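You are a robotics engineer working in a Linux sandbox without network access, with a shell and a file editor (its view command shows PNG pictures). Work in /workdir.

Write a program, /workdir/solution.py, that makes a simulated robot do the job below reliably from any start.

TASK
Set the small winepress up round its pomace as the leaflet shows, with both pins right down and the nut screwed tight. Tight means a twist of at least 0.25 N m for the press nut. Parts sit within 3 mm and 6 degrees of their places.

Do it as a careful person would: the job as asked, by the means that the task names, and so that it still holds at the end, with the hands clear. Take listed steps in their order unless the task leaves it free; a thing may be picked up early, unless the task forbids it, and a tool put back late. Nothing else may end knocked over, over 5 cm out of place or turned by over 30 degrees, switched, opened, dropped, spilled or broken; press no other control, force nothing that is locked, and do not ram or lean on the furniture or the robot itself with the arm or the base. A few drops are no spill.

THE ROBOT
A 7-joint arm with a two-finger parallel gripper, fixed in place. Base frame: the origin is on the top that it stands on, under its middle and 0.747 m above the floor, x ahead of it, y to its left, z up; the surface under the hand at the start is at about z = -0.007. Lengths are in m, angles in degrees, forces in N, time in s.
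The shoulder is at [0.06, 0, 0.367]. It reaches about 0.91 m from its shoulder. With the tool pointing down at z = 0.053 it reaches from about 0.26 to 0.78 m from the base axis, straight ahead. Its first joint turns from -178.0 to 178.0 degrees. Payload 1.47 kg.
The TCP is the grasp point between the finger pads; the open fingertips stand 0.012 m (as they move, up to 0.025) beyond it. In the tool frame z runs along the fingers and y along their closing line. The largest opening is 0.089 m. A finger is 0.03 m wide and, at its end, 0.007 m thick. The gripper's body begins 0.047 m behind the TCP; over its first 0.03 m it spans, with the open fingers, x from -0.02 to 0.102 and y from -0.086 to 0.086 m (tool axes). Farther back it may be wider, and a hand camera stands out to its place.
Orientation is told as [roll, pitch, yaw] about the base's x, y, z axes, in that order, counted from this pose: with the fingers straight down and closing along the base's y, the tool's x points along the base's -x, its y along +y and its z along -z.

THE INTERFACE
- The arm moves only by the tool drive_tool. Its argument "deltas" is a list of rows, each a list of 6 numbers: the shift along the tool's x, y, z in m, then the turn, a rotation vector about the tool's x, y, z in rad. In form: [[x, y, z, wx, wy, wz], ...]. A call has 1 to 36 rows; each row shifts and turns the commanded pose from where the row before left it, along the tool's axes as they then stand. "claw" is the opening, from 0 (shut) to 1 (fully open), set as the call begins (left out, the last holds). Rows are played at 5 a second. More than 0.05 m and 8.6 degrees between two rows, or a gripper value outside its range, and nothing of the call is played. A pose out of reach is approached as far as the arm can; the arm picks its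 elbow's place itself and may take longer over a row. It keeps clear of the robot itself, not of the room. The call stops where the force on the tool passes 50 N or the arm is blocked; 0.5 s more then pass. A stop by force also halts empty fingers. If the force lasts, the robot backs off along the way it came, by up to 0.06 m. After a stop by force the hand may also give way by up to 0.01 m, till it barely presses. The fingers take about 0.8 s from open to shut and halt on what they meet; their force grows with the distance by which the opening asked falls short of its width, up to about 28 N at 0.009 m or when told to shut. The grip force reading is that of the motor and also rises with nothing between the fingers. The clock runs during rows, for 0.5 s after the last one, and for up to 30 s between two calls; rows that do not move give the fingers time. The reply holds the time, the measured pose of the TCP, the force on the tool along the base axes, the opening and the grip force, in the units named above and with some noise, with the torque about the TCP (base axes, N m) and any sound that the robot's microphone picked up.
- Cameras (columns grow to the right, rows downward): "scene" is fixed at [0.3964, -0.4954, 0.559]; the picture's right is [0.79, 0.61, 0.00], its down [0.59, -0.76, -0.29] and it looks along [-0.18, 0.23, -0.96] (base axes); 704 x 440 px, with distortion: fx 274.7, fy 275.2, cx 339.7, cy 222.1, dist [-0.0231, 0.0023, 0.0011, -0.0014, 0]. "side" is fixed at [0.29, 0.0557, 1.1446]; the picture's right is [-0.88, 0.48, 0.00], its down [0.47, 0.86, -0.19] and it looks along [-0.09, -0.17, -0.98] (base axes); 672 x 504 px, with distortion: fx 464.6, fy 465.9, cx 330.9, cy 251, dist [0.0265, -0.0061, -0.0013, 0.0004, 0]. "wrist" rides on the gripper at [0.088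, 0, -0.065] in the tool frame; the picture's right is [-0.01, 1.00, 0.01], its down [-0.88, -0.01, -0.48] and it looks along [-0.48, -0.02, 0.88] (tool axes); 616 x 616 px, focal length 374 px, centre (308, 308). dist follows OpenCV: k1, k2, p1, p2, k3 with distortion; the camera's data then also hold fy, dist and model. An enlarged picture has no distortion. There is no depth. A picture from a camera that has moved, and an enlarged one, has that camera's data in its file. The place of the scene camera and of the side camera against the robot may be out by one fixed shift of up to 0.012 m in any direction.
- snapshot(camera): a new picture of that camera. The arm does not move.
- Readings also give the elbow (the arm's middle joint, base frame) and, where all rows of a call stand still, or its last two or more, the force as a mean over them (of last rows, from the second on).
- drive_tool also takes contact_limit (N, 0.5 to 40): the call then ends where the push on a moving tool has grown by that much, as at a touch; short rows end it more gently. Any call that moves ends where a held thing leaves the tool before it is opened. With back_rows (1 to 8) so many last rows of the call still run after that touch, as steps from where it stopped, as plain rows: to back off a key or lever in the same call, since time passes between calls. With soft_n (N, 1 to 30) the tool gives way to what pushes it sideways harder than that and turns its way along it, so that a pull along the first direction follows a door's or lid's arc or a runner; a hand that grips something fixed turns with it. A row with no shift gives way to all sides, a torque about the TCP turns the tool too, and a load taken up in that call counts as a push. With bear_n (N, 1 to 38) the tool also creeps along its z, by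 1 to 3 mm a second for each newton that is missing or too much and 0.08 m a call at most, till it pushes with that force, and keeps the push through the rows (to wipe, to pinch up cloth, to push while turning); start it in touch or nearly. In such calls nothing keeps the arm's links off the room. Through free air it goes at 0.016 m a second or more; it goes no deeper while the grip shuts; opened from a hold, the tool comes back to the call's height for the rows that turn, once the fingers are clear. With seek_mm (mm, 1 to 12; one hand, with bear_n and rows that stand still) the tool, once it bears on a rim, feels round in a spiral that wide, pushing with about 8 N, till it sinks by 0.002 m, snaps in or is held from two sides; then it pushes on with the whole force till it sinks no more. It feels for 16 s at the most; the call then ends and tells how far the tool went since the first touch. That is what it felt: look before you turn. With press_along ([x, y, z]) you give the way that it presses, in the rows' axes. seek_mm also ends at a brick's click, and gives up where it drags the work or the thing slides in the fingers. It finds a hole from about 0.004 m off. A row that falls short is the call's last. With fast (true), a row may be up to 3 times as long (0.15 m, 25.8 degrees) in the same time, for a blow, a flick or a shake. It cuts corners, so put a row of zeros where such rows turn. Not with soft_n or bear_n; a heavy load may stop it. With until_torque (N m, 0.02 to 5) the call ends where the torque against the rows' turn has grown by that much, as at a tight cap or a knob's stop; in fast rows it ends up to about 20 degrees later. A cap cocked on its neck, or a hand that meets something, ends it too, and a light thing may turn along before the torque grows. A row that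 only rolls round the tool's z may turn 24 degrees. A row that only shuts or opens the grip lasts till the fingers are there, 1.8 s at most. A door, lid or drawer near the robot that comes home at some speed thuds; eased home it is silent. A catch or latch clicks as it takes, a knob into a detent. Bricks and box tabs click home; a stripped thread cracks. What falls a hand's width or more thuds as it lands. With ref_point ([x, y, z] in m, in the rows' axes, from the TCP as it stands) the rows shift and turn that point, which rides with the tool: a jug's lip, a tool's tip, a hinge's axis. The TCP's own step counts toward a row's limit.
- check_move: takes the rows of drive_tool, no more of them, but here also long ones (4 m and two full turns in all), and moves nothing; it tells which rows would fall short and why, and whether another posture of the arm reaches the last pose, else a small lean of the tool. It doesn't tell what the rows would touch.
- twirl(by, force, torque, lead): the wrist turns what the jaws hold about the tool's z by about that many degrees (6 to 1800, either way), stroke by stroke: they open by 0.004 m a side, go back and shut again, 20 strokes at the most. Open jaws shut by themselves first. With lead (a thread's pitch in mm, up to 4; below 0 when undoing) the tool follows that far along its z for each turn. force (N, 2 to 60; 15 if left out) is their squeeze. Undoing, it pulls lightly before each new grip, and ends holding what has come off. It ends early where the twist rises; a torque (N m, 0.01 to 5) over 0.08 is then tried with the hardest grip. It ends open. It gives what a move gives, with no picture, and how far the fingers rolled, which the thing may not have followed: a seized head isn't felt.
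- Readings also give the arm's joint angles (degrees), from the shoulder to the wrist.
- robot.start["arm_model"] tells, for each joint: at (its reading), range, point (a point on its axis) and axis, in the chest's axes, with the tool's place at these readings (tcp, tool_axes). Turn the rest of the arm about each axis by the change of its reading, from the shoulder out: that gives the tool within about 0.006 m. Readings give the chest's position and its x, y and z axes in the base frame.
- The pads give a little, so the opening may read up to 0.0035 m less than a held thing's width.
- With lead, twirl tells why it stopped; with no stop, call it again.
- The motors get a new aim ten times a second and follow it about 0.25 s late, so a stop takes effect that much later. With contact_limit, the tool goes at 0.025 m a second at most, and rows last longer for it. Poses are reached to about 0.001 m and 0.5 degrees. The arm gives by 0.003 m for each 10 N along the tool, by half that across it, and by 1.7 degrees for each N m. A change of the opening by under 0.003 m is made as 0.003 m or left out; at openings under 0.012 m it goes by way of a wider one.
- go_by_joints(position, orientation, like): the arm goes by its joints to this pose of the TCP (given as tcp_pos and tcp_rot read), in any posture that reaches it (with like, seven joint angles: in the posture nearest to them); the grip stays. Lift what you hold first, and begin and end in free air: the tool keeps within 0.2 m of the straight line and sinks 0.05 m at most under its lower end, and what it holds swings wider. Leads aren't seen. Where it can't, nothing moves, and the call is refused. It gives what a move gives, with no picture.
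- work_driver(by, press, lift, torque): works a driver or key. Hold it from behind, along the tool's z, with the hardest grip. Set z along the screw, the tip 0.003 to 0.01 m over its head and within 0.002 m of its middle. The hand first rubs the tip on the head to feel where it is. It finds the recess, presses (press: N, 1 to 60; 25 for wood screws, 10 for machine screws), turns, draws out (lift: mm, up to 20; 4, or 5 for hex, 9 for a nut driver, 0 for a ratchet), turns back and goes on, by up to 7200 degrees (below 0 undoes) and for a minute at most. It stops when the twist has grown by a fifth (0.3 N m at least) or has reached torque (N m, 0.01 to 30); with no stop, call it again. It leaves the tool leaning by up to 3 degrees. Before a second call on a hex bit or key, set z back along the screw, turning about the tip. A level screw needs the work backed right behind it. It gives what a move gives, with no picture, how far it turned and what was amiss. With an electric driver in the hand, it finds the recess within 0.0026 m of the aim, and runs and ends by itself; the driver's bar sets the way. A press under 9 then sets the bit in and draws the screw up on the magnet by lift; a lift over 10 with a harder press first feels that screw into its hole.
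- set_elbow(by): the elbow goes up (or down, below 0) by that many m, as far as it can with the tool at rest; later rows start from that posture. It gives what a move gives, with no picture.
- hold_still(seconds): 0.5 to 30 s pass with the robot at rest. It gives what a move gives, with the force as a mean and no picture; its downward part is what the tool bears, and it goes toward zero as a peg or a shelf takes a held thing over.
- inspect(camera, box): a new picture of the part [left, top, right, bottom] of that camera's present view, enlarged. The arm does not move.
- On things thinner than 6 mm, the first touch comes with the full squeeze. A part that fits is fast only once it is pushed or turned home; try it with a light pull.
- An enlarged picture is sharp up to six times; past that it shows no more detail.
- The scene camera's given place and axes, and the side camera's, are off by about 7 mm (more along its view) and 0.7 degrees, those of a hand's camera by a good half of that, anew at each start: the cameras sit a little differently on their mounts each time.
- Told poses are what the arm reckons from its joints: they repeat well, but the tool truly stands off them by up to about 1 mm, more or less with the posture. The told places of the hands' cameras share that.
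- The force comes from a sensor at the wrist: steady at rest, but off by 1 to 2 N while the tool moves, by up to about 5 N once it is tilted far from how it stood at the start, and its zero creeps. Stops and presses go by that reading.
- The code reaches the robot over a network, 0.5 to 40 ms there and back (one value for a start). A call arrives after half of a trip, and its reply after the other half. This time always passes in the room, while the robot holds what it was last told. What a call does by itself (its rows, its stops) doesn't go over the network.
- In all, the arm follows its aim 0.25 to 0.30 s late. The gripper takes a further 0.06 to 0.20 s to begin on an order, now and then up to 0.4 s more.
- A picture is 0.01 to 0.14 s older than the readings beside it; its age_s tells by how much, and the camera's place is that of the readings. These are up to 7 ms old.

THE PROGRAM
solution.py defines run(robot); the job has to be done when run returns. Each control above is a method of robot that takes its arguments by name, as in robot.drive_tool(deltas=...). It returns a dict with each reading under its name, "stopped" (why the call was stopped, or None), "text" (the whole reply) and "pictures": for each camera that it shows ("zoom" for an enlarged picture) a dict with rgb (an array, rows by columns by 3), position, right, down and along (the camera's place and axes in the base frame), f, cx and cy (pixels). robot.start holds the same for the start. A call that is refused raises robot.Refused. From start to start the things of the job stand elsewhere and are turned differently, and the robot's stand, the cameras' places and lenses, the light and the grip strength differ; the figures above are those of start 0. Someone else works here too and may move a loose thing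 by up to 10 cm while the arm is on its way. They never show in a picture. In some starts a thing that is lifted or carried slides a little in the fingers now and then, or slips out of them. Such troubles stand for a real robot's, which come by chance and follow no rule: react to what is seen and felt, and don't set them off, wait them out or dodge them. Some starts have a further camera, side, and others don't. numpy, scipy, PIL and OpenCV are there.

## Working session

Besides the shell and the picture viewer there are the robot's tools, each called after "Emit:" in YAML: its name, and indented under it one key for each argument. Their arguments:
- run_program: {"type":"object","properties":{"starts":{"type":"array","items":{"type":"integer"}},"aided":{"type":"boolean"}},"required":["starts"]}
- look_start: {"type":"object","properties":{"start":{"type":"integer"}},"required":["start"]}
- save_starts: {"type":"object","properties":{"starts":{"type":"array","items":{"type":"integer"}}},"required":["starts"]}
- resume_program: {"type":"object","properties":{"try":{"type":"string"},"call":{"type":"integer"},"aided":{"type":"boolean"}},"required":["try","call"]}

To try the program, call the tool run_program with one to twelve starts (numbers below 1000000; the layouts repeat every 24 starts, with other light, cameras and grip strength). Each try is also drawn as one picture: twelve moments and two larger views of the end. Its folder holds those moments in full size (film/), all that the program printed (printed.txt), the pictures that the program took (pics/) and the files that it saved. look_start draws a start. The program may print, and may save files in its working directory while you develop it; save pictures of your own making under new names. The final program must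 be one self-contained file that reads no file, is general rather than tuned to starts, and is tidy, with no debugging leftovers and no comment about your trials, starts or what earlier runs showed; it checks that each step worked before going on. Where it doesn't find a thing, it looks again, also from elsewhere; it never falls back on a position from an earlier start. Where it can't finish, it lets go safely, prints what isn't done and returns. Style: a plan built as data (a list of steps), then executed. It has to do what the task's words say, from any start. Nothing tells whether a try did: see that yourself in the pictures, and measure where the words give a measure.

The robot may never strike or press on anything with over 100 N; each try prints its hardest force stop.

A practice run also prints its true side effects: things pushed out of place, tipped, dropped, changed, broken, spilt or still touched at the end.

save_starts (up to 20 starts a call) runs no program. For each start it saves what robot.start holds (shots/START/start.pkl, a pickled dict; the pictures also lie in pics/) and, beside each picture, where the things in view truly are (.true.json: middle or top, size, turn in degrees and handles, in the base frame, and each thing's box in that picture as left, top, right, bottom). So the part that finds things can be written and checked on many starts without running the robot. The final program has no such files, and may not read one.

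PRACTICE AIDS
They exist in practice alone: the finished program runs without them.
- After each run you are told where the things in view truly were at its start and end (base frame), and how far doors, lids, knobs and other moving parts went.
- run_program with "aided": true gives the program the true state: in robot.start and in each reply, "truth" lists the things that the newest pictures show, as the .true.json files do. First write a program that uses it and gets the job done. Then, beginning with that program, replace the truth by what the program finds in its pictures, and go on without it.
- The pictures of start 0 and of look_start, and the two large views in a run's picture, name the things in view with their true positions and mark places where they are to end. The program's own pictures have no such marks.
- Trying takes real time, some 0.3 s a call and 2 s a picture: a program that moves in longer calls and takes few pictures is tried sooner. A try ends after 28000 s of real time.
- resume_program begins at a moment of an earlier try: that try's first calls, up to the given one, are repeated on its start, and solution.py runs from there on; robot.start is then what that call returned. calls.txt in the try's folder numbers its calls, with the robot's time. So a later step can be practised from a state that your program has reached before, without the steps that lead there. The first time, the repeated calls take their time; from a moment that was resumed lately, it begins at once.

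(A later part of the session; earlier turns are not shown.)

```bash
cd /workdir && cat src/g_job.py
```

```text
# ---------------------------------------------------------------- looking and handling

class Job:
    """The work in hand: what is known, what the fingers hold, and the moves that every step is made of."""

    def __init__(self, robot):
        self.arm = Arm(robot)
        self.kinematics = self.arm.kinematics
        self.scene = Scene()
        self.planner = Planner(self.kinematics, self.scene)
        self.base = self.scene.lost[0]
        self.held = self.grip = None
        self.tight = False
        self.troubles = Trouble, robot.Refused
        self.circles = itertools.cycle((0.46, 0.36, 0.54))

    # ---- moving about

    def travel(self, goal, opening=None):
        """Brings the tool to a pose in free air, by feel where the way is tight, and keeps wrist and elbow upright."""
        arm = self.arm
        if not self.held and arm.stray[4] > 100 and arm.rise(0.42 - arm.aim[2, 3], 0.04):
            arm.mend_posture()
        for tools, tight in self.planner.route(arm.aim, goal, round(max(arm.opening, opening or 0)), self.held):
            free = arm.follow(tools, opening, **({"contact_limit": 8} if tight else {}))
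            self.check_hold()
            if not free:
                self.planner.shunned.append(goal)
                raise Trouble("the arm did not get there")
            if not tight and arm.stray[2] > 18:
                arm.mend_posture()

    def sweep_to(self, polar):
        kinematics = self.kinematics
        if not self.arm.follow(kinematics.sweep([kinematics.to_polar(self.arm.aim), polar]), rest=1):
            raise Trouble("the arm was stopped")

    # ---- finding things

    def overview(self, distance):
        """Pictures of the whole table from above."""
        arm, views = self.arm, []
        here = self.kinematics.to_polar(arm.aim)[0]
        arm.rise(0.48 - arm.aim[2, 3], 0.045, opening=WIDEST)
        arm.take_posture(self.kinematics.from_polar([here, 0.42, 0.5, 0, -27, 0]))
        for angle in np.linspace(-100, 88, 8)[::1 if here < 0 else -1]:
            self.sweep_to([angle, distance, 0.5, 0, -27, 0])
            views.append(arm.look())
        return views

    def find_base(self, views):
        """Finds the base and looks at it from four sides; while it is bare, that also tells how the camera sits."""
        arm, scene, base = self.arm, self.scene, self.base
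        base.pose = Search(views, REACH_LOW, REACH_HIGH, scene.table, 0.005).likely(base.shape, np.eye(4), 0, 1)[0][1]
        angle, distance = self.kinematics.to_polar(base.pose @ DOWN)[:2]
        self.sweep_to([angle, distance, 0.45, -135, 0, 0])
        close = []
        for spin in (-135, -45, 45, 135):
            self.sweep_to([angle, distance, 0.33, spin, 0, 0])
            close.append(arm.look())

        def refine():
            if all(thing.holder is None for thing in scene.things):
                base.pose, arm.mount = calibrate(base.shape, base.pose, views + close)
                scene.table = base.pose[2, 3]
                for view in views + close:
                    view.pose = view.told @ arm.mount

        base.pose = fit(base.shape, base.pose, close, (8, 8, 8, 0.01, 0.01, 0.1), scene.besides(), (18, 14, 10, 6))
        refine()
        x, y = centre = base.pose[:2, 3]
        search = Search(close, centre - 0.145, centre + 0.145, scene.table, 0.002)
        marks = search.likely(Shape(*base_marks()), np.eye(4), 360, 1)[0][1]
        turned = shift(x, y, scene.table) @ turn("z", yaw_of(marks))
        base.pose = fit(base.shape, turned, close, STANDING, scene.besides())
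        refine()
        if likeness(base.shape, base.pose, close, scene.besides()) < 0.65:
            raise Trouble("the press base was not found")
        scene.regain(base)
        return close

    def survey(self):
        """Looks all over the table for the lost things and for free space, each time from elsewhere."""
        scene, views = self.scene, self.overview(next(self.circles))
        close = self.find_base(views) if self.base in scene.lost else []
        search = Search(views + close, REACH_LOW, REACH_HIGH, scene.table, 0.0025)
        for thing in list(scene.lost):
            scene.find(thing, search, close=False)
        if close:
            scene.carve(views + close)

    def look_at(self, thing, views=()):
        """These pictures and two more of the thing's place, from other sides."""
        arm, views = self.arm, list(views)
        for _ in range(2):
            self.travel(self.planner.outlook(thing.middle, arm.aim, views, thing), WIDEST)
            views.append(arm.look())
        return views

    def review(self, *things):
        """Looks whether these things and those round the first are where they were, and finds those that are not."""
        scene, views, middle = self.scene, self.look_at(things[0]), things[0].middle
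        for thing in list(scene.things):
            plain = sum(view.share(thing.shape, thing.pose, scene.besides(thing)) for view in views) > 1.3
            beside = norm(thing.middle - middle) < 0.25 and (not thing.holder or self.base in things)
            if thing in things or plain and beside:
                if not scene.measure(thing, views, thing.freedom):
                    scene.lose(thing)
            if self.base in scene.lost:
                raise Trouble("the press base is not where it was")
        near = [thing for thing in scene.lost if norm((thing.middle - middle)[:2]) < 0.25]
        if near:
            views = self.look_at(near[0], views)
        for thing in near:
            centre = thing.middle[:2]
            scene.find(thing, Search(views, centre - 0.27, centre + 0.27, scene.table, 0.0025), close=True)
        if any(thing in scene.lost for thing in things):
            self.planner.shunned += [view.tool for view in views]

    def seek(self, thing):
        """Looks for a lost thing where it was last, then all over the table, then closely at the likeliest spot."""
        last = thing.pose
        for look in (lambda: self.review(thing), self.survey, lambda: self.review(thing)):
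            look()
            if thing not in self.scene.lost:
                return
        thing.pose = last
        raise Trouble(f"a {thing.kind.name} was not found")

    # ---- measuring

    @property
    def hold(self):
        """The grip as the held thing now sits in the fingers."""
        return replace(self.grip, tool=inverse(self.held.local), lifts=True)

    def check_room(self, way):
        """Makes sure that the hand still fits along a way, if the held thing has moved in the fingers."""
        distance, angle = apart(self.hold.tool, self.grip.tool)
        if distance > 4 * MM or angle > 5:
            cloud = self.scene.cloud(self.held)
            if self.planner.effort(self.hold, way, cloud, cKDTree(cloud)) == np.inf:
                raise Trouble(f"the {self.held.kind.name} has slid too far in the fingers")

    def check_hold(self):
        if self.held and abs(self.arm.opening - self.grip.width + 1) > 4.5:
            raise Trouble(f"the fingers do not hold the {self.held.kind.name}")

    def sight(self):
        """Measures the held thing and the base in one picture, as far as it shows them; False if the base is gone."""
        self.check_hold()
        scene, thing, base, view = self.scene, self.held, self.base, self.arm.look()
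        pinch = self.arm.pose @ self.grip.anchor
        seen, facing = (len(view.edges(thing.shape, thing.pose, others)) for others in (scene.besides(thing), ()))
        if seen > 0.6 * facing and (thing.kind is not PIN or scene.gaps(thing.pose[None, :3, 3], thing) > 12 * MM):
            if not scene.track(thing, view, pinch):
                raise Trouble(f"the {thing.kind.name} is not in the fingers as it was")
            if thing.kind is PIN and self.grip.shows_point:
                thing.pose = pinpoint(thing.pose, self.arm.zoom(view, apply(thing.pose, [0, 0, 0.012])), pinch)
        near = norm((thing.middle - base.middle)[:2]) < 0.13
        if near and len(view.edges(base.shape, base.pose, scene.besides(base))) > 60:
            return scene.measure(base, [view], (0.5, 0.5, 0.1, 0.01, 0.01, 0.1), reaches=(5, 3, 2, 1.5))
        return True

    def at(self, seat, x=0.0, y=0.0, z=0.0, yaw=0.0):
        """The pose that lies off a seat by so many millimetres along its axes."""
        return self.base.pose @ seat @ shift(x * MM, y * MM, z * MM) @ turn("z", yaw)

    def offset(self, seat):
        """How far the held thing is off a seat (mm)."""
        return (inverse(self.at(seat)) @ self.held.pose)[:3, 3] / MM

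    def turned_to(self, thing, seat):
        """The seat, turned as the thing allows so that it comes nearest to how the thing lies."""
        if thing.kind.symmetry and thing.kind is not NUT:
            return seat @ min(thing.kind.turns, key=lambda spin: apart(thing.pose, self.at(seat @ spin))[1])
        return seat @ turn("z", yaw_of(inverse(self.at(seat)) @ thing.pose))

    def misfit(self, thing, seat):
        """How far (mm) a thing is off a seat, sideways and in height; a degree counts as 0.6 mm sideways."""
        place = self.at(self.turned_to(thing, seat))
        points = np.vstack([np.zeros(3), thing.shape.middle, thing.shape.cloud])
        misses = (apply(thing.pose, points) - apply(place, points)) / MM
        return (max(*norm(misses[:2, :2]), 0.6 * apart(thing.pose, place)[1]),
                max(misses[:, 2].max(), -misses[:, 2].min() / 2))

    def seat_near(self, thing, aside, above):
        """The seat that a thing is off by no more than this (mm), if there is one."""
        near = (seat for seat in SEATS[thing.kind] if np.less(self.misfit(thing, seat), (aside, above)).all())
        return next(near, None)

    # ---- taking and putting

    def grasp(self, move):
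        """Brings the open hand to a thing, looks at it once more and shuts the fingers on it."""
        arm, thing, grip = self.arm, move.thing, move.grip
        thing.pose = thing.pose @ move.take
        self.travel(thing.pose @ grip.tool @ shift(z=-HOVER), grip.opening)
        self.planner.shunned.append(arm.aim)
        if not self.scene.measure(thing, [arm.look()], np.minimum(thing.freedom, STANDING)):
            raise Trouble(f"the {thing.kind.name} is not where it was")
        arm.line(thing.pose @ grip.tool @ shift(z=-0.04), rest=1)
        arm.trim()
        if not arm.line(thing.pose @ grip.tool, 4 * MM, contact_limit=4):
            arm.line(arm.aim @ shift(z=-0.04))
            raise Trouble("the fingers met something")
        arm.set_fingers(0)
        self.held, self.grip = thing, replace(grip, tool=move.put @ grip.tool)
        thing.pose, thing.seat = thing.pose @ inverse(move.put), None
        thing.give_to(arm)
        self.check_hold()
        self.planner.shunned.pop()

    def lift(self):
        """Raises the held thing till it is clear of all that stands round it."""
        self.check_hold()
        body, cloud = apply(self.held.pose, self.held.shape.cloud), self.scene.cloud(self.held)
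        near = cloud[cKDTree(body[:, :2]).query(cloud[:, :2], distance_upper_bound=6 * MM)[0] < 1]
        rise = max(near[:, 2].max(initial=-1) - body[:, 2].min(), 0) + 0.02
        if not self.carry(shift(z=rise) @ self.arm.aim @ self.held.local, 5 * MM, contact_limit=12):
            raise Trouble(f"the {self.held.kind.name} is caught")

    def carry(self, pose, step=0.045, **options):
        """Moves the held thing straight to a pose; True if nothing stopped it."""
        free = self.arm.line(pose @ inverse(self.held.local), step, **options)
        self.check_hold()
        return free

    def poise(self, pose, within=0.45):
        """Brings the held thing to a pose close by, within so many millimetres."""
        for _ in range(3):
            distance, angle = apart(self.held.pose, pose)
            if distance < within * MM and angle < 0.8:
                break
            self.arm.trim(self.held.local)
            self.carry(pose, rest=3, contact_limit=6)

    def lower(self, seat, gap, slope=(0, 0)):
        """Lowers the held thing to within gap (mm) of a seat; where it meets a rim, it feels round for the way on.

        slope is how far the way leads aside of the seat for each millimetre of height.
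        """
        height, tries, way = max(self.offset(seat)[2] - 1.2, 0), 0, np.array([*slope, 1])
        feelers = apply(turn("z", bearing((inverse(self.at(seat)) @ self.arm.aim)[:, 1])), FEELERS)
        for _ in FEELERS:
            self.poise(self.at(seat, *feelers[tries] + (height + 1.2) * way))
            self.carry(self.at(seat, *feelers[tries] - 6 * way), 1.5 * MM, contact_limit=3)
            sunk = height - self.offset(seat)[2]
            height -= sunk
            if height < gap:
                return
            self.sight()
            tries = 0 if sunk > 4 and tries else tries + 1
        raise Stuck(f"the {self.held.kind.name} does not go right down")

    def let_go(self, holder=None):
        arm = self.arm
        self.held.give_to(holder)
        self.held = None
        arm.set_fingers(max(self.grip.opening, arm.opening + 8))
        arm.line(arm.aim @ shift(z=-HOVER), 0.012)

    def park(self, way):
        """Sets the held thing down off the press."""
        self.travel(way[0] @ inverse(self.held.local))
        with suppress(Trouble):
            self.sight()
        self.carry(way[1], 4 * MM, contact_limit=4)
        if tilt_of(way[-1]) < 1:
            self.lower(inverse(self.base.pose) @ way[-1], 15)
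        else:
            self.set_down()
        self.let_go()

    def set_down(self):
        """Lowers the held thing where it is, till it touches."""
        fall = apply(self.held.pose, self.held.shape.cloud)[:, 2].min() - self.scene.table + 0.01
        self.arm.rise(-fall, 2 * MM, contact_limit=3)

    def aside(self, thing, grips):
        """A move that sets a thing down on a free spot, as nearly upright as the hand can."""
        kind = thing.kind
        for tilt in (0, 30, 50, 70):
            tilts = [turn("y", tilt) @ turn("z", side) for side in range(0, max(kind.symmetry, 1) if tilt else 1, 90)]
            goals = self.planner.stops(thing, tilts)
            move = goals and self.planner.choose(thing, grips, goals)
            if move:
                return move
        return None

    def free_hand(self):
        """Leaves the hand empty: what it still holds is set down, where it is if there is no better place."""
        arm, thing = self.arm, self.held
        if thing and self.seat_near(thing, 12, 14) is None:
            with suppress(*self.troubles):
                self.lift()
                move = self.aside(thing, [self.hold])
                if move:
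                    thing.pose = thing.pose @ inverse(move.put)
                    self.park(move.way)
        if self.held:
            if arm.opening > 3:
                self.set_down()
                self.let_go()
            self.held = None
            self.scene.lose(thing)

    # ---- the steps

    def free_seats(self, step):
        return [seat for seat in step.seats if all(thing.seat is not seat for thing in self.scene.things)]

    def plan(self, step, thing):
        """The next move that brings a thing toward a free seat, and that seat if it gets there."""
        kind, planner, move = thing.kind, self.planner, None
        seat = self.seat_near(thing, step.way[step.entry][1] + 12, step.way[step.entry][2] + 5)
        seats = self.free_seats(step)
        if any(seat is free for free in seats):
            move = planner.slide(thing, step.grips, [(self.at(self.turned_to(thing, seat)), 0.0)])
            if move:
                return move, seat
        seats = [(seat, yaw) for seat in seats for yaw in step.yaws]
        goals = [[self.at(seat @ turn("z", yaw), *offset) for offset in step.way] for seat, yaw in seats]
        if not self.scene.roofed(thing):
            move = planner.choose(thing, step.grips, goals)
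            if not move or move.cost > 2.2 * HANDLING:
                move = planner.choose(thing, kind.grips, goals, planner.stops(thing, kind.rests), step.grips)
            if move:
                return move, next((seat for (seat, _), way in zip(seats, goals) if way is move.way), None)
            move = self.aside(thing, kind.grips)
        move = move or planner.slide(thing, kind.grips, planner.lanes(thing))
        if not move:
            raise Trouble(f"the hand cannot get at the {kind.name}")
        move.cost = 9 * HANDLING
        return move, None

    def deliver(self, step, seat):
        """Brings the held thing along the step's way and puts it in; if it is stopped, it backs out and starts anew."""
        for _ in range(3):
            passed = []
            try:
                for offset in step.way[:step.entry + 1]:
                    free = self.carry(self.at(seat, *offset), 4 * MM, contact_limit=3)
                    if not self.sight():
                        raise Trouble("the press base is not where it was")
                    self.check_room([self.at(seat, *ahead) for ahead in step.way[len(passed):]])
                    if not free and norm(self.offset(seat) - offset) > 2:
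                        raise Stuck
                    self.poise(self.at(seat, *offset), 1.0)
                    passed.append(offset)
                return step.action(self, seat)
            except Stuck:
                for offset in reversed(passed):
                    self.carry(self.at(seat, *offset), contact_limit=10)
        raise Trouble(f"the {step.kind.name} does not go into its place")

    def advance(self, step):
        """Moves one part of a step: to its seat if that can be done with one grip."""
        scene = self.scene
        for thing in [thing for thing in scene.lost if thing.kind is step.kind]:
            self.seek(thing)
        loose = [thing for thing in scene.all_of(step.kind) if thing.seat is None]
        move, seat = min((self.plan(step, thing) for thing in loose), key=lambda plan: plan[0].cost)
        thing, before = move.thing, {thing: thing.middle for thing in scene.things}
        self.review(thing)
        if thing in scene.lost or any(norm(other.middle - before[other]) > 4 * MM for other in before):
            return
        self.grasp(move)
        if move.lifts:
            self.lift()
            self.sight()
        if seat is None and move.lifts:
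            self.park(move.way)
        elif seat is None:
            self.carry(shift(z=MM) @ move.way[-1], contact_limit=6)
            self.let_go()
        else:
            thing.nudges = 0 if move.lifts else thing.nudges + 1
            if move.lifts:
                self.travel(move.way[0] @ inverse(thing.local))
                self.deliver(step, self.turned_to(thing, seat))
            else:
                step.action(self, self.turned_to(thing, seat))
            self.inspect(thing)

    def inspect(self, *things):
        """Looks at the press and notes which parts sit in their places."""
        self.review(*things, self.base)
        covered = False
        for step in PLAN[::-1]:
            for thing in self.scene.all_of(step.kind):
                thing.seat = self.seat_near(thing, 5 if covered else step.slack + 0.5 * thing.nudges, 4)
                if thing.kind is NUT and not self.tight:
                    thing.seat = None
                if thing.seat is not None:
                    thing.give_to(self.base)
                    thing.local[2, 3] = thing.seat[2, 3]
            covered |= len(self.free_seats(step)) < len(step.seats)

    def recover(self):
        """Empties the hand and finds out how the press stands."""
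        self.free_hand()
        if self.base in self.scene.lost:
            self.survey()
        self.inspect()


# ---------------------------------------------------------------- putting parts in

# The shifts (mm) by which a part feels round for its way down.
FEELERS = [(x, y, 0) for x, y in [(0, 0), (0, 1.2), (0, -1.2), (1, 0), (-1, 0), (0, 2.6), (0, -2.6), (0, 4.2),
                                  (0, -4.2), (1.5, 1.5), (-1.5, -1.5), (1.5, -1.5), (-1.5, 1.5), (0, 0)]]
FORK, CATCH = 70, 57.0
PITCH = 2.0  # of the spindle's thread (mm)
TWIST = 0.45  # to which the nut is tightened (N m)


def set_in(job, seat, slope=(0, 0)):
    """Sets the held part down in its seat."""
    job.lower(seat, 5, slope)
    job.held.pose = job.at(seat, *job.offset(seat)[:2] / 2)
    job.let_go(job.base)


def thread_in(job, seat):
    """Leads the held pin through the upper lugs, where these are seen, and on down into its socket."""
    view, lugs = job.arm.look(), []
    for half in job.scene.all_of(HALF):
        job.scene.measure(half, [view], half.freedom)
        ends = apply(inverse(job.at(seat)) @ half.pose, box([SOCKET_X, -SOCKET_X], [-0.5], [TOP_LUG]) * MM)
        lugs.append(min(ends, key=norm))
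    x, y, z = np.mean(lugs, axis=0)
    set_in(job, seat, (x / z, y / z))


def slide_in(job, seat):
    """Slides the held half home on the tray's floor, so that its lugs pass those of its mate."""
    job.set_down()
    job.carry(job.at(seat, z=job.offset(seat)[2] - 0.4), 3 * MM, contact_limit=6)
    job.sight()
    job.poise(job.at(seat, z=job.offset(seat)[2] / 2 + 0.5), 0.5)
    job.set_down()
    job.let_go(job.base)


def tighten(arm, unloaded):
    """Turns on by small steps till the twist at rest is ample; False if it does not get so."""
    for _ in range(24):
        arm.follow([arm.aim @ turn("z", 1.5)], rest=3)
        if arm.twist - unloaded > TWIST:
            return True
    return False


def screw_on(job, seat):
    """Sets the held nut on the spindle and turns it down by its handle, half a turn at a time.

    The fingers stand FORK millimetres open; they meet the handle's two arms at CATCH degrees from its line.
    """
    arm, nut = job.arm, job.held
    if job.offset(seat)[2] > 13:
        job.lower(seat, 13)
    job.let_go(job.base)
    angle, distance = job.kinematics.to_polar(job.base.pose @ DOWN)[:2]

    def fork(height, spin):
        return np.array([angle, distance, nut.pose[2, 3] + (height + fingertip(FORK)) * MM, spin, 0, 0])

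    arm.set_fingers(FORK)
    for _ in range(20):
        if not job.scene.measure(nut, [arm.look()], (0.4, 0.4, 1, 0.3, 0.3, 5)):
            raise Trouble("the nut is not on the spindle as it was")
        first = (yaw_of(nut.pose) - angle - CATCH + 70) % 180 - 70
        job.sweep_to(fork(38, first + 12))
        if not arm.line(job.kinematics.from_polar(fork(10, first + 12)), contact_limit=5, rest=2):
            arm.rise(0.03)
            raise Trouble("the fingers met something")
        unloaded = arm.twist
        stroke = [job.kinematics.from_polar(fork(10, spin)) for spin in np.arange(first + 6, -96, -6)]
        job.tight = not arm.follow(stroke, until_torque=0.15) and tighten(arm, unloaded)
        last = job.kinematics.to_polar(arm.pose)[3]
        nut.pose = nut.pose @ shift(z=(last - first) / 360 * PITCH * MM) @ turn("z", last - first)
        arm.follow([job.kinematics.from_polar(fork(height, last + 7)) for height in (10, 10, 24, 38)])
        if job.tight:
            return
    raise Trouble("the nut does not get tight")


# ---------------------------------------------------------------- the plan

@dataclass(eq=False)
class Step:
    """A step of the leaflet.

    seats are the places of its parts in the base's axes. A part comes to a seat by a way of offsets (mm)
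    in the seat's axes, turned by one of the yaws; from the entry-th offset on, the action puts it in.
    It then has to be seen within slack (mm) of the seat, which is wider for parts that a hole centres.
    """
    name: str
    kind: Kind
    grips: list
    seats: list
    way: list
    entry: int
    action: object = set_in
    slack: float = 2.4
    yaws: tuple = (0,)


def places(count, x, z):
    return [turn("z", 180 * side) @ shift(x * MM, 0, z * MM) for side in range(count)]


PLAN = [
    Step("cage halves", HALF, HALF.grips, places(2, 0, TRAY_FLOOR),
         [(0, 50, 68), (0, 22, 62), (0, 22, 3), (0, 11, 0), (0, 0, 0)], 2, slide_in, slack=1.8),
    Step("pins", PIN, [grip for grip in PIN.grips if grip.shows_point], places(2, SOCKET_X, 48),
         [(0, 0, 152), (0, 0, 130), (0, 0, 101), (0, 0, 40), (0, 0, 0)], 2, thread_in, slack=6.0),
    Step("boards", BOARD, BOARD.grips, places(2, 0, 120), [(0, 15, 65), (0, 0.5, 45), (0, 0, 20), (0, 0, 0)], 1),
    Step("blocks", BLOCK, BLOCK.grips, places(2, BLOCK_X, 136), [(10, 0, 55), (0, 0, 35), (0, 0, 5), (0, 0, 0)], 2),
    Step("plate", PLATE, PLATE.grips, places(1, 0, 170), [(0, 0, 75), (0, 0, 53), (0, 0, 0)], 1, slack=3.5),
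    Step("nut", NUT, NUT.grips, places(1, 0, 198), [(0, 0, 46), (0, 0, 24), (0, 0, 10)], 1, screw_on, slack=3.5,
         yaws=tuple(range(0, 180, 30))),
]
SEATS = {step.kind: step.seats for step in PLAN}
PATIENCE = 12  # how many rounds may pass without one more part in its place


def run(robot):
    """Works on the first step that has a free seat till none is left; after trouble it first takes stock."""
    job = Job(robot)
    settled, rounds = False, Counter()
    while rounds[(left := sum(len(job.free_seats(step)) for step in PLAN))] < PATIENCE:
        rounds[left] += 1
        try:
            if not settled:
                job.recover()
            step = next((step for step in PLAN if job.free_seats(step)), None)
            if step is None:
                print("The press is set up and its nut is tight.")
                return
            job.advance(step)
            settled = True
        except job.troubles as trouble:
            print("Looking again:", trouble)
            settled = False
    with suppress(*job.troubles):
        job.free_hand()
        job.arm.rise(0.05)
    print("Not done:", ", ".join(step.name for step in PLAN if job.free_seats(step)) or "the last look")
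```

```bash
cd /workdir && cat src/e_arm.py && sed -n 60,291p src/b_models.py
```

```text
# ---------------------------------------------------------------- the arm

class Kinematics:
    """The arm's chain of joints, from the model that the robot gives."""

    def __init__(self, start):
        model, chest = start["arm_model"], np.array(start["chest position"])
        self.zero = np.radians(model["at"])
        self.limits = np.radians(np.array(model["range"]) + np.outer([6, 6, 6, 1.5, 6, 6, 6], [1, -1])).T
        self.pivots, self.axes = np.array(model["point"]) + chest, unit(np.array(model["axis"]))
        self.tool = shift(*(model["tcp"] + chest))
        self.tool[:3, :3] = np.transpose(model["tool_axes"])
        self.shoulder = self.pivots[0]

    def forward(self, joints):
        """Tool poses, joint places and joint axes for rows of joint angles."""
        chain = np.tile(np.eye(4), (len(joints), 1, 1))
        pivots, axes = [], []
        for angles, pivot, axis in zip((joints - self.zero).T, self.pivots, self.axes):
            pivots.append(chain[:, :3, :3] @ pivot + chain[:, :3, 3])
            axes.append(chain[:, :3, :3] @ axis)
            link = np.tile(np.eye(4), (len(joints), 1, 1))
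            link[:, :3, :3] = Rotation.from_rotvec(np.outer(angles, axis)).as_matrix()
            link[:, :3, 3] = pivot - link[:, :3, :3] @ pivot
            chain = chain @ link
        return chain @ self.tool, np.stack(pivots, 1), np.stack(axes, 1)

    def solve(self, poses):
        """Elbow-up joint angles for these tool poses, whether they reach them, and the joints' places."""
        poses = np.array(poses)
        polar = np.radians([self.to_polar(pose)[[0, 3]] for pose in poses])
        joints = np.c_[polar[:, 0], np.tile([0.2, 0, 1.8, 0, 1.0], (len(poses), 1)), -polar[:, 1]]
        for count in range(28):
            tools, pivots, axes = self.forward(joints)
            turns = Rotation.from_matrix(poses[:, :3, :3] @ tools[:, :3, :3].transpose(0, 2, 1)).as_rotvec()
            miss = np.c_[poses[:, :3, 3] - tools[:, :3, 3], 0.3 * turns][..., None]
            effect = np.concatenate([np.cross(axes, tools[:, None, :3, 3] - pivots), 0.3 * axes], 2)
            ease = (joints * [0, 0, -0.3, 0, -0.1, 0, 0] * (count < 18))[..., None]
            cause = effect.transpose(0, 2, 1)
            step = (ease + effect @ np.linalg.solve(cause @ effect + 2e-4 * np.eye(6), miss - cause @ ease))[..., 0]
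            joints = np.clip(joints + step / np.maximum(1, np.abs(step).max(1, keepdims=True) / 0.4), *self.limits)
        upper, lower = pivots[:, 3] - self.shoulder, pivots[:, 5] - pivots[:, 3]
        stretch = norm(upper + lower) / (norm(upper) + norm(lower))
        return np.degrees(joints), (norm(miss[..., 0]) < MM) & (stretch < 0.988), pivots

    def to_polar(self, pose):
        """A tool pose as bearing, distance and height about the first joint, then spin, lean and cant."""
        out = pose[:3, 3] - self.shoulder
        axes = turn("z", -bearing(out)) @ pose @ DOWN
        lean, cant = bearing([norm(axes[:2, 0]), -axes[2, 0]]), bearing([axes[2, 2], axes[2, 1]])
        return np.array([bearing(out), norm(out[:2]), pose[2, 3], yaw_of(axes), lean, cant])

    def from_polar(self, polar):
        angle, distance, height, spin, lean, cant = polar
        return (shift(*self.shoulder[:2]) @ turn("z", angle) @ shift(distance, 0, height)
                @ turn("z", spin) @ turn("y", lean) @ turn("x", cant) @ DOWN)

    def sweep(self, stations, step=0.04):
        """Tool poses, a row apart, that lead round the robot through these polar stations."""
        stations = np.array(stations)
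        angle, distance, height, spin, lean, cant = np.diff(stations, axis=0).T
        lengths = norm(np.c_[np.radians(angle) * np.maximum(stations[1:, 1], stations[:-1, 1]), distance, height])
        rows = np.r_[0, np.cumsum(np.maximum(lengths / step, (np.hypot(angle + spin, lean) + abs(cant)) / 8.3))]
        return [self.from_polar([np.interp(row, rows, column) for column in stations.T])
                for row in np.linspace(0, rows[-1], int(rows[-1]) + 2)[1:]]


def between(a, b, step=0.045, angle=8.4):
    """Poses on the straight way from a to b."""
    twist = to_twist(inverse(a) @ b)
    count = max(1, int(np.ceil(max(norm(twist[:3]) / step, np.degrees(norm(twist[3:])) / angle))))
    return [a @ from_twist(twist * (k + 1) / count) for k in range(count)]


class Arm:
    """Moves the tool and keeps track of its commanded pose."""

    def __init__(self, robot):
        self.robot = robot
        self.kinematics = Kinematics(robot.start)
        self.reading = robot.start
        self.aim = self.pose
        self.mount = np.eye(4)

    @property
    def pose(self):
        pose = shift(*self.reading["tcp_pos"])
        pose[:3, :3] = Rotation.from_euler("xyz", self.reading["tcp_rot"], degrees=True).as_matrix()
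        return pose @ turn("y", 180)

    @property
    def opening(self):
        return self.reading["opening"] / MM

    @property
    def twist(self):
        return self.reading["ft_torque"][2]

    @property
    def joints(self):
        return np.array(self.reading["joint angles"])

    @property
    def stray(self):
        """How far each joint is off the elbow-up posture."""
        return abs(self.joints - self.kinematics.solve([self.aim])[0][0])

    def look(self):
        picture = self.robot.snapshot(camera="wrist")["pictures"]["wrist"]
        return View(picture, self.mount, self.pose, round(self.opening))

    def zoom(self, view, point):
        """A new picture, enlarged four times round a point in the present view."""
        half = view.size // 8
        middle = np.clip(view.project(point).round().astype(int), half, view.size - half)
        reply = self.robot.inspect(camera="wrist", box=np.r_[middle - half, middle + half].tolist())
        return View(reply["pictures"]["zoom"], self.mount, view.tool, view.opening)

    def follow(self, poses, opening=None, rest=0, **options):
        """Drives through the poses; True if nothing stopped the tool."""
        if opening is not None:
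            options["claw"] = float(np.clip(opening / WIDEST, 0, 1))
        poses = list(poses) + [poses[-1]] * rest
        for first in range(0, len(poses), 36):
            rows, aim = [], self.aim
            for pose in poses[first:first + 36]:
                row = to_twist(inverse(aim) @ pose)
                rows.append([*row[:3].round(4).tolist(), *np.radians(np.degrees(row[3:]).round(2)).tolist()])
                aim = aim @ from_twist(rows[-1])
            self.reading = self.robot.drive_tool(deltas=rows, **options)
            stopped = self.reading["stopped"] or "out of reach" in self.reading["text"]
            self.aim = self.pose if stopped else aim
            if stopped:
                return False
        return True

    def line(self, goal, step=0.045, **options):
        return self.follow(between(self.aim, goal, step), **options)

    def trim(self, local=np.eye(4)):
        """Counts further moves from where a point that rides with the tool has come to rest."""
        self.aim = shift(*((self.pose - self.aim) @ local)[:3, 3]) @ self.aim

    def rise(self, height, step=0.02, **options):
        return self.line(shift(z=height) @ self.aim, step, **options)

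    def set_fingers(self, opening):
        self.follow([self.aim], opening)

    def take_posture(self, pose):
        """Goes to a pose in free air and brings the elbow up, little by little."""
        joints = self.kinematics.solve([pose])[0][0]
        angles = Rotation.from_matrix((pose @ turn("y", 180))[:3, :3]).as_euler("xyz", degrees=True)
        for like in np.linspace(self.joints, joints, 2 + int(abs(joints - self.joints)[2] / 28))[1:]:
            self.reading = self.robot.go_by_joints(position=pose[:3, 3].tolist(), orientation=angles.tolist(),
                                                   like=like.tolist())
            self.aim = self.pose

    def mend_posture(self):
        with suppress(self.robot.Refused):
            self.take_posture(self.aim)
PIN_SHAFT, PIN_LENGTH = 96.4, 119.0
BOARD_HEIGHT, BLOCK_HEIGHT, BLOCK_X, PLATE_HEIGHT = 15.5, 34.0, 28.0, 28.0


def base_marks():
    """The sockets and the spout, which tell how the base is turned."""
    sockets = (SOCKET_X, -SOCKET_X)
    solids = [("red", lathe([(8.9, TRAY_FLOOR - 1), (8.9, 60.8)], x)) for x in sockets]
    solids += [("red", box([9 * side, 12 * side], [111, 137.6], [40, 52.8])) for side in (1, -1)]
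    return solids, [arc(3.5, 60.8, x, sides=12) for x in sockets]


def base_shape():
    solids, lines = base_marks()
    solids += [("steel", lathe([(7, POMACE_TOP), (7, 212.5), (4.1, SPINDLE_TOP)]))]
    lines += [arc(radius, 58.7, start=95, end=445, sides=72) for radius in (113, 107.8)]
    lines += [arc(54.8, POMACE_TOP, sides=36)]
    fillers = [("red", lathe([(113, 40), (113, TRAY_FLOOR)], sides=36)),
               ("wood", lathe([(57, TRAY_FLOOR), (57, 105), (54.6, POMACE_TOP)], sides=24))]
    fillers += [("red", np.vstack([arc(radius, z, start=a, end=a + 15, sides=1) for radius in (108.8, 113)
                                   for z in (TRAY_FLOOR, 58.6)])) for a in np.arange(97.5, 440, 15)]
    return Shape(solids, lines, fillers, step=3.0)


def half_shape():
    stave = np.vstack([box([62], [-9.4, 9.4], [0, HALF_HEIGHT]), box([70.2], [-10.5, 10.5], [0, HALF_HEIGHT])])
    lugs = [(1, 24.8), (1, 90.0), (-1, 34.4), (-1, TOP_LUG)]
    hoops = [(18.0, 34.4), (83.5, TOP_LUG)]
    solids = [("wood", apply(turn("z", angle), stave)) for angle in range(10, 180, 20)]
    solids += [("red", lathe([(8.7, z - 6.5), (8.7, z)], side * SOCKET_X)) for side, z in lugs]
    lines = [arc(3.7, z, side * SOCKET_X, sides=12) for side, z in lugs]
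    lines += [line for low, high in hoops
              for line in (arc(73, low, end=180, sides=27), arc(71.4, high, end=180, sides=9))]
    fillers = [("red", np.vstack([arc(73, z, start=angle, end=angle + 20, sides=3) for z in hoop]
                                 + [arc(71, z, start=angle, end=angle + 20, sides=1) for z in hoop]))
               for hoop in hoops for angle in range(0, 180, 20)]
    web = [(72, 3), (79, 3), (83, 8), (67, 27)]
    fillers += [("red", np.vstack([box([side * x], [y], [z - 6.5, z]) for x, y in web])) for side, z in lugs]
    return Shape(solids, lines, fillers, step=3.0)


def board_shape():
    outline = [np.vstack([arc(57.9, z, start=1, end=179, sides=18)]) for z in (0, BOARD_HEIGHT)]
    knob = lathe([(7.5, BOARD_HEIGHT), (7.5, 42.1), (5.6, 45)], y=38)
    return Shape([("wood", np.vstack(outline)), ("knob", knob)], [arc(9, BOARD_HEIGHT, start=10, end=170, sides=8)])


def nut_shape():
    bar = apply(turn("y", 90), lathe([(5.7, -54), (5.7, 54)], -21, sides=14))
    solids = [lathe([(16, 0), (16, 28)], sides=24), bar, ball(9.6, 54, 21), ball(9.6, -54, 21)]
    return Shape([("red", corners) for corners in solids], [arc(7.3, 28)])


def pin_shape():
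    return Shape([("steel", lathe([(1.1, 0), (2.9, 5.3), (2.9, PIN_SHAFT)], sides=14)),
                  ("brass", lathe([(6.2, PIN_SHAFT), (7.9, 98.3), (7.9, 116.2), (6.15, PIN_LENGTH)]))])


@lru_cache(maxsize=None)
def pin_end(length):
    """The pointed end of a pin, in fine detail."""
    return Shape([("steel", lathe([(1.1, 0), (2.95, 5.3), (2.95, length)], sides=28))], [],
                 [("steel", lathe([(3.4, length - 1), (3.4, length + 1)]))], step=0.6)


def plate_shape():
    return Shape([("grey", lathe([(48, 0), (48, 6)], sides=48)),
                  ("grey", lathe([(15.5, 6), (15.5, PLATE_HEIGHT)], sides=24))], [arc(7.9, PLATE_HEIGHT)])


def leaflet_shape():
    """The slanting sheet and the room that its struts take."""
    sheet = apply(turn("x", 60.5), box([-210.5, 210.5], [0, 302.5], [0, 3]))
    struts = np.vstack([box([-150, 150], [10, 190], [0]), box([-150, 150], [125], [210])])
    return Shape([("paper", sheet)], [], [("air", struts)], step=6.0)


def wooden_box(x, y, z, rounding=0.3):
    """A box whose rounded edges make it look a little smaller."""
    x, y = x / 2 - rounding, y / 2 - rounding
    return Shape([("wood", box([-x, x], [-y, y], [rounding, z - rounding]))])


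# ---------------------------------------------------------------- how the parts are held

@dataclass(eq=False)
class Grip:
    """A way to hold a part: the tool's pose in the part's axes, the pinched point in the tool's, the width (mm).

    The cost grows as the hold gets less sure; a grip that does not lift serves to pull the part along the table.
    """
    tool: np.ndarray
    anchor: np.ndarray
    width: int
    cost: float
    lifts: bool = True

    @property
    def opening(self):
        return min(self.width + 10, int(WIDEST))

    @property
    def shows_point(self):
        """Whether the hand camera has the point of a pin so held in its picture, well clear of the pin's head."""
        in_picture = -0.9 < unit(inverse(self.tool)[:3, 3] - CAMERA)[0] < 0.14
        return in_picture and not hidden(PIN.shape.hulls[1:], np.zeros((1, 3)), apply(self.tool, CAMERA), 2 * MM)[0]


def pinches(point, width, headings, leans, depth, aside=0.0, cost=0.0, axes=np.eye(4), lifts=True):
    """Grips on a point of a part, which lies depth from the fingertips and aside of their middle (mm).

    A heading is the side that the camera is on; a lean below zero brings the camera over the part.
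    Both are counted from a hand that comes down the z of the given axes.
    """
    anchor = shift(aside * MM, 0, (fingertip(width) - depth) * MM)
    return [Grip(shift(*np.array(point) * MM) @ axes @ turn("z", heading) @ turn("y", lean) @ DOWN @ inverse(anchor),
                 anchor, width, cost + min((lean / 25) ** 2, 4), lifts) for heading in headings for lean in leans]


def half_grips():
    """By the top of a stave, or by an end stave between its lugs."""
    grips = []
    for angle in range(30, 151, 20):
        stave, headings, cost = turn("z", angle), (angle - 90, angle + 90), abs(angle - 90) / 15
        for lean in (-35, -26, -18, 18, 26, 35):
            grips += pinches(apply(stave, [65.8, 0, 101]), 12, headings, [lean], 10, lean / 10, cost + lean / 100)
        for lean in (-52, 52):
            grips += pinches(apply(stave, [65.8, 0, 104]), 12, headings, [lean], 10, lean / 6, cost + 2)
    for (angle, heading, z), lean in itertools.product(((10, -80, 54), (170, -100, 64)), (58, 72, 108)):
        point = apply(turn("z", angle), [66.1, 0, z + (lean - 90) / 4])
        grips += pinches(point, 8, [heading], [lean], 3, cost=5)
        grips += pinches(point, 8, [heading + 180], [-lean], 3, cost=5)
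    return grips


def pin_grips():
    """By the head, from above or, where the pin lies flat, with a corner of the pads; the shaft serves for pulling."""
    grips = (pinches((0, 0, 108), 16, [0], (0, -8, 8), 9, aside=-5)
             + pinches((0, 0, 112), 16, [0], (-35, -28, -20, 0, 20, 30), 3.5, cost=0.6)
             + pinches((0, 0, 110), 16, [0], (-68, -35, -20, -10), 7, aside=6, cost=0.4)
             + pinches((0, 0, 110), 16, [0], (18, 28, 34, 40), 7, aside=-7, cost=0.2))
    corners = [(32, 5, 13), (45, 3.7, 12.3), (58, 3, 11), (72, 2.7, 7.5), (87, 5, 0), (105, 2.7, -6)]
    for (lean, depth, aside), side in itertools.product(corners, (1, -1)):
        grips += pinches((0, 0, 107.5), 16, [0], [side * lean], depth, -side * aside, 2)
    for z in (25, 50, 72):
        grips += pinches((0, 0, z), 6, (0, 180), [0], 0.9 + z / 20, cost=5 - z / 50, axes=turn("y", 87), lifts=False)
    for side in (1, -1):
        grips += pinches((0, 0, 10), 6, [0], [side * 130], 0.8, side * 15, 5, lifts=False)
    return grips


def board_grips():
    """By the knob, or by the faces where the board has fallen over."""
    headings, leans = range(0, 360, 15), (-55, -40, -30, -20, -10, 0, 10, 20, 30, 40)
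    grips = pinches((0, 38, 36), 15, headings, leans, 7) + pinches((0, 38, 40), 15, headings, leans, 2, cost=1.5)
    for angle in (15, 40, 140, 165):
        rim = turn("z", angle - 90)
        grips += pinches(apply(rim, [0, 49, 7.7]), 15, (0, 180), (-25, 0, 25), 5, cost=6, axes=rim @ turn("x", -90))
    return grips


def block_grips():
    """By the ends or by the sides; the steep ones serve to turn the block over."""
    leans = (-35, -25, -15, -8, 0, 8, 15, 25, 35)
    return (pinches((0, 0, 28), 78, [0], leans, 4) + pinches((0, 0, 30), 78, [0], leans, 2, cost=0.7)
            + pinches((0, 0, 23), 24, [90], leans, 9, cost=0.3)
            + pinches((0, 0, 17), 78, [0], (-60, -45, -30, 30, 45, 60), -4, cost=2)
            + pinches((0, 24, 22), 24, [90], (0, 30, 45, 60), 4, cost=2)
            + pinches((0, -24, 22), 24, [90], (0, -30, -45, -60), 4, cost=2)
            + pinches((3, 0, 17), 34, [90], (-35, -15, 0, 25), 2, cost=3, axes=turn("y", 90)))


def plate_grips():
    """By the hub."""
    return (pinches((0, 0, 19), 31, [0], (0, -8, 8), 9) + pinches((0, 0, 21), 31, [0], (-35, -25, -15, 15, 25, 35), 5)
            + pinches((0, 0, 23), 31, [0], [-55], 3, cost=2))


def nut_grips():
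    """By the hub, or by a ball for pulling."""
    return (pinches((0, 0, 17), 31, [0], [0], 10)
            + pinches((0, 0, 19), 31, (0, -22, 22), (-45, -35, -25, -15, 15, 25, 35), 7)
            + pinches((0, 0, 8), 31, [0], (-145, -130, -115, 115, 130, 145), 4, cost=2)
            + pinches((54, 0, 21), 19, range(-30, 31, 15), (30, 45, 58), 4, 5, cost=4, lifts=False)
            + pinches((54, 0, 21), 19, range(150, 211, 15), (-30, -45, -58), 4, -5, cost=4, lifts=False))


@dataclass(eq=False)
class Kind:
    """A sort of thing. It looks the same after a turn by its symmetry; 0 stands for any turn.

    clarity is the share of its edges that a picture commonly shows.
    tumbles are the tilts in which it may come to rest, other than upright.
    A reversible thing is the same upside down.
    """
    name: str
    shape: Shape
    count: int
    symmetry: int
    clarity: float
    grips: list = field(default_factory=list)
    tumbles: list = field(default_factory=list)
    reversible: bool = False

    @cached_property
    def turns(self):
        """The turns that leave the thing as it looks."""
        over = shift(z=2 * self.shape.middle[2]) @ turn("y", 180)
        return [turn("z", angle) @ side for side in [np.eye(4), over][:1 + self.reversible]
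                for angle in range(0, 360, self.symmetry or 15)]

    @cached_property
    def rests(self):
        return [np.eye(4)] + [turn(axis, angle) for axis, angle in self.tumbles]

    @cached_property
    def slants(self):
        """Tilts all round, some twenty degrees apart."""
        return [turn("y", tilt) @ turn("z", side) for tilt in range(0, 101 if self.reversible else 181, 20)
                for side in np.linspace(0, self.symmetry, 2 + int(self.symmetry * np.sin(np.radians(tilt)) / 24))[:-1]]


BASE = Kind("press base", base_shape(), 1, 360, 0.85)
LEAFLET = Kind("leaflet", leaflet_shape(), 1, 360, 0.8)
HALF = Kind("cage half", half_shape(), 2, 360, 0.75, half_grips(), [("x", -90), ("x", 90), ("x", 180)])
PIN = Kind("pin", pin_shape(), 2, 0, 0.7, pin_grips(), [("y", 87)])
PIN_BLOCK = Kind("pin block", wooden_box(90, 40, 40), 1, 180, 0.9)
BOARD = Kind("board", board_shape(), 2, 360, 0.8, board_grips(), [("x", 137), ("x", 90)])
BLOCK = Kind("block", wooden_box(24, 78, BLOCK_HEIGHT), 2, 180, 0.95, block_grips(), [("y", 90), ("x", 90)], True)
PLATE = Kind("plate", plate_shape(), 1, 0, 0.8, plate_grips(), [("x", 180)])
NUT = Kind("nut", nut_shape(), 1, 180, 0.8, nut_grips(), [("x", 171), ("x", 90)])
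KINDS = [BASE, LEAFLET, HALF, BOARD, PLATE, NUT, PIN_BLOCK, BLOCK, PIN]
```

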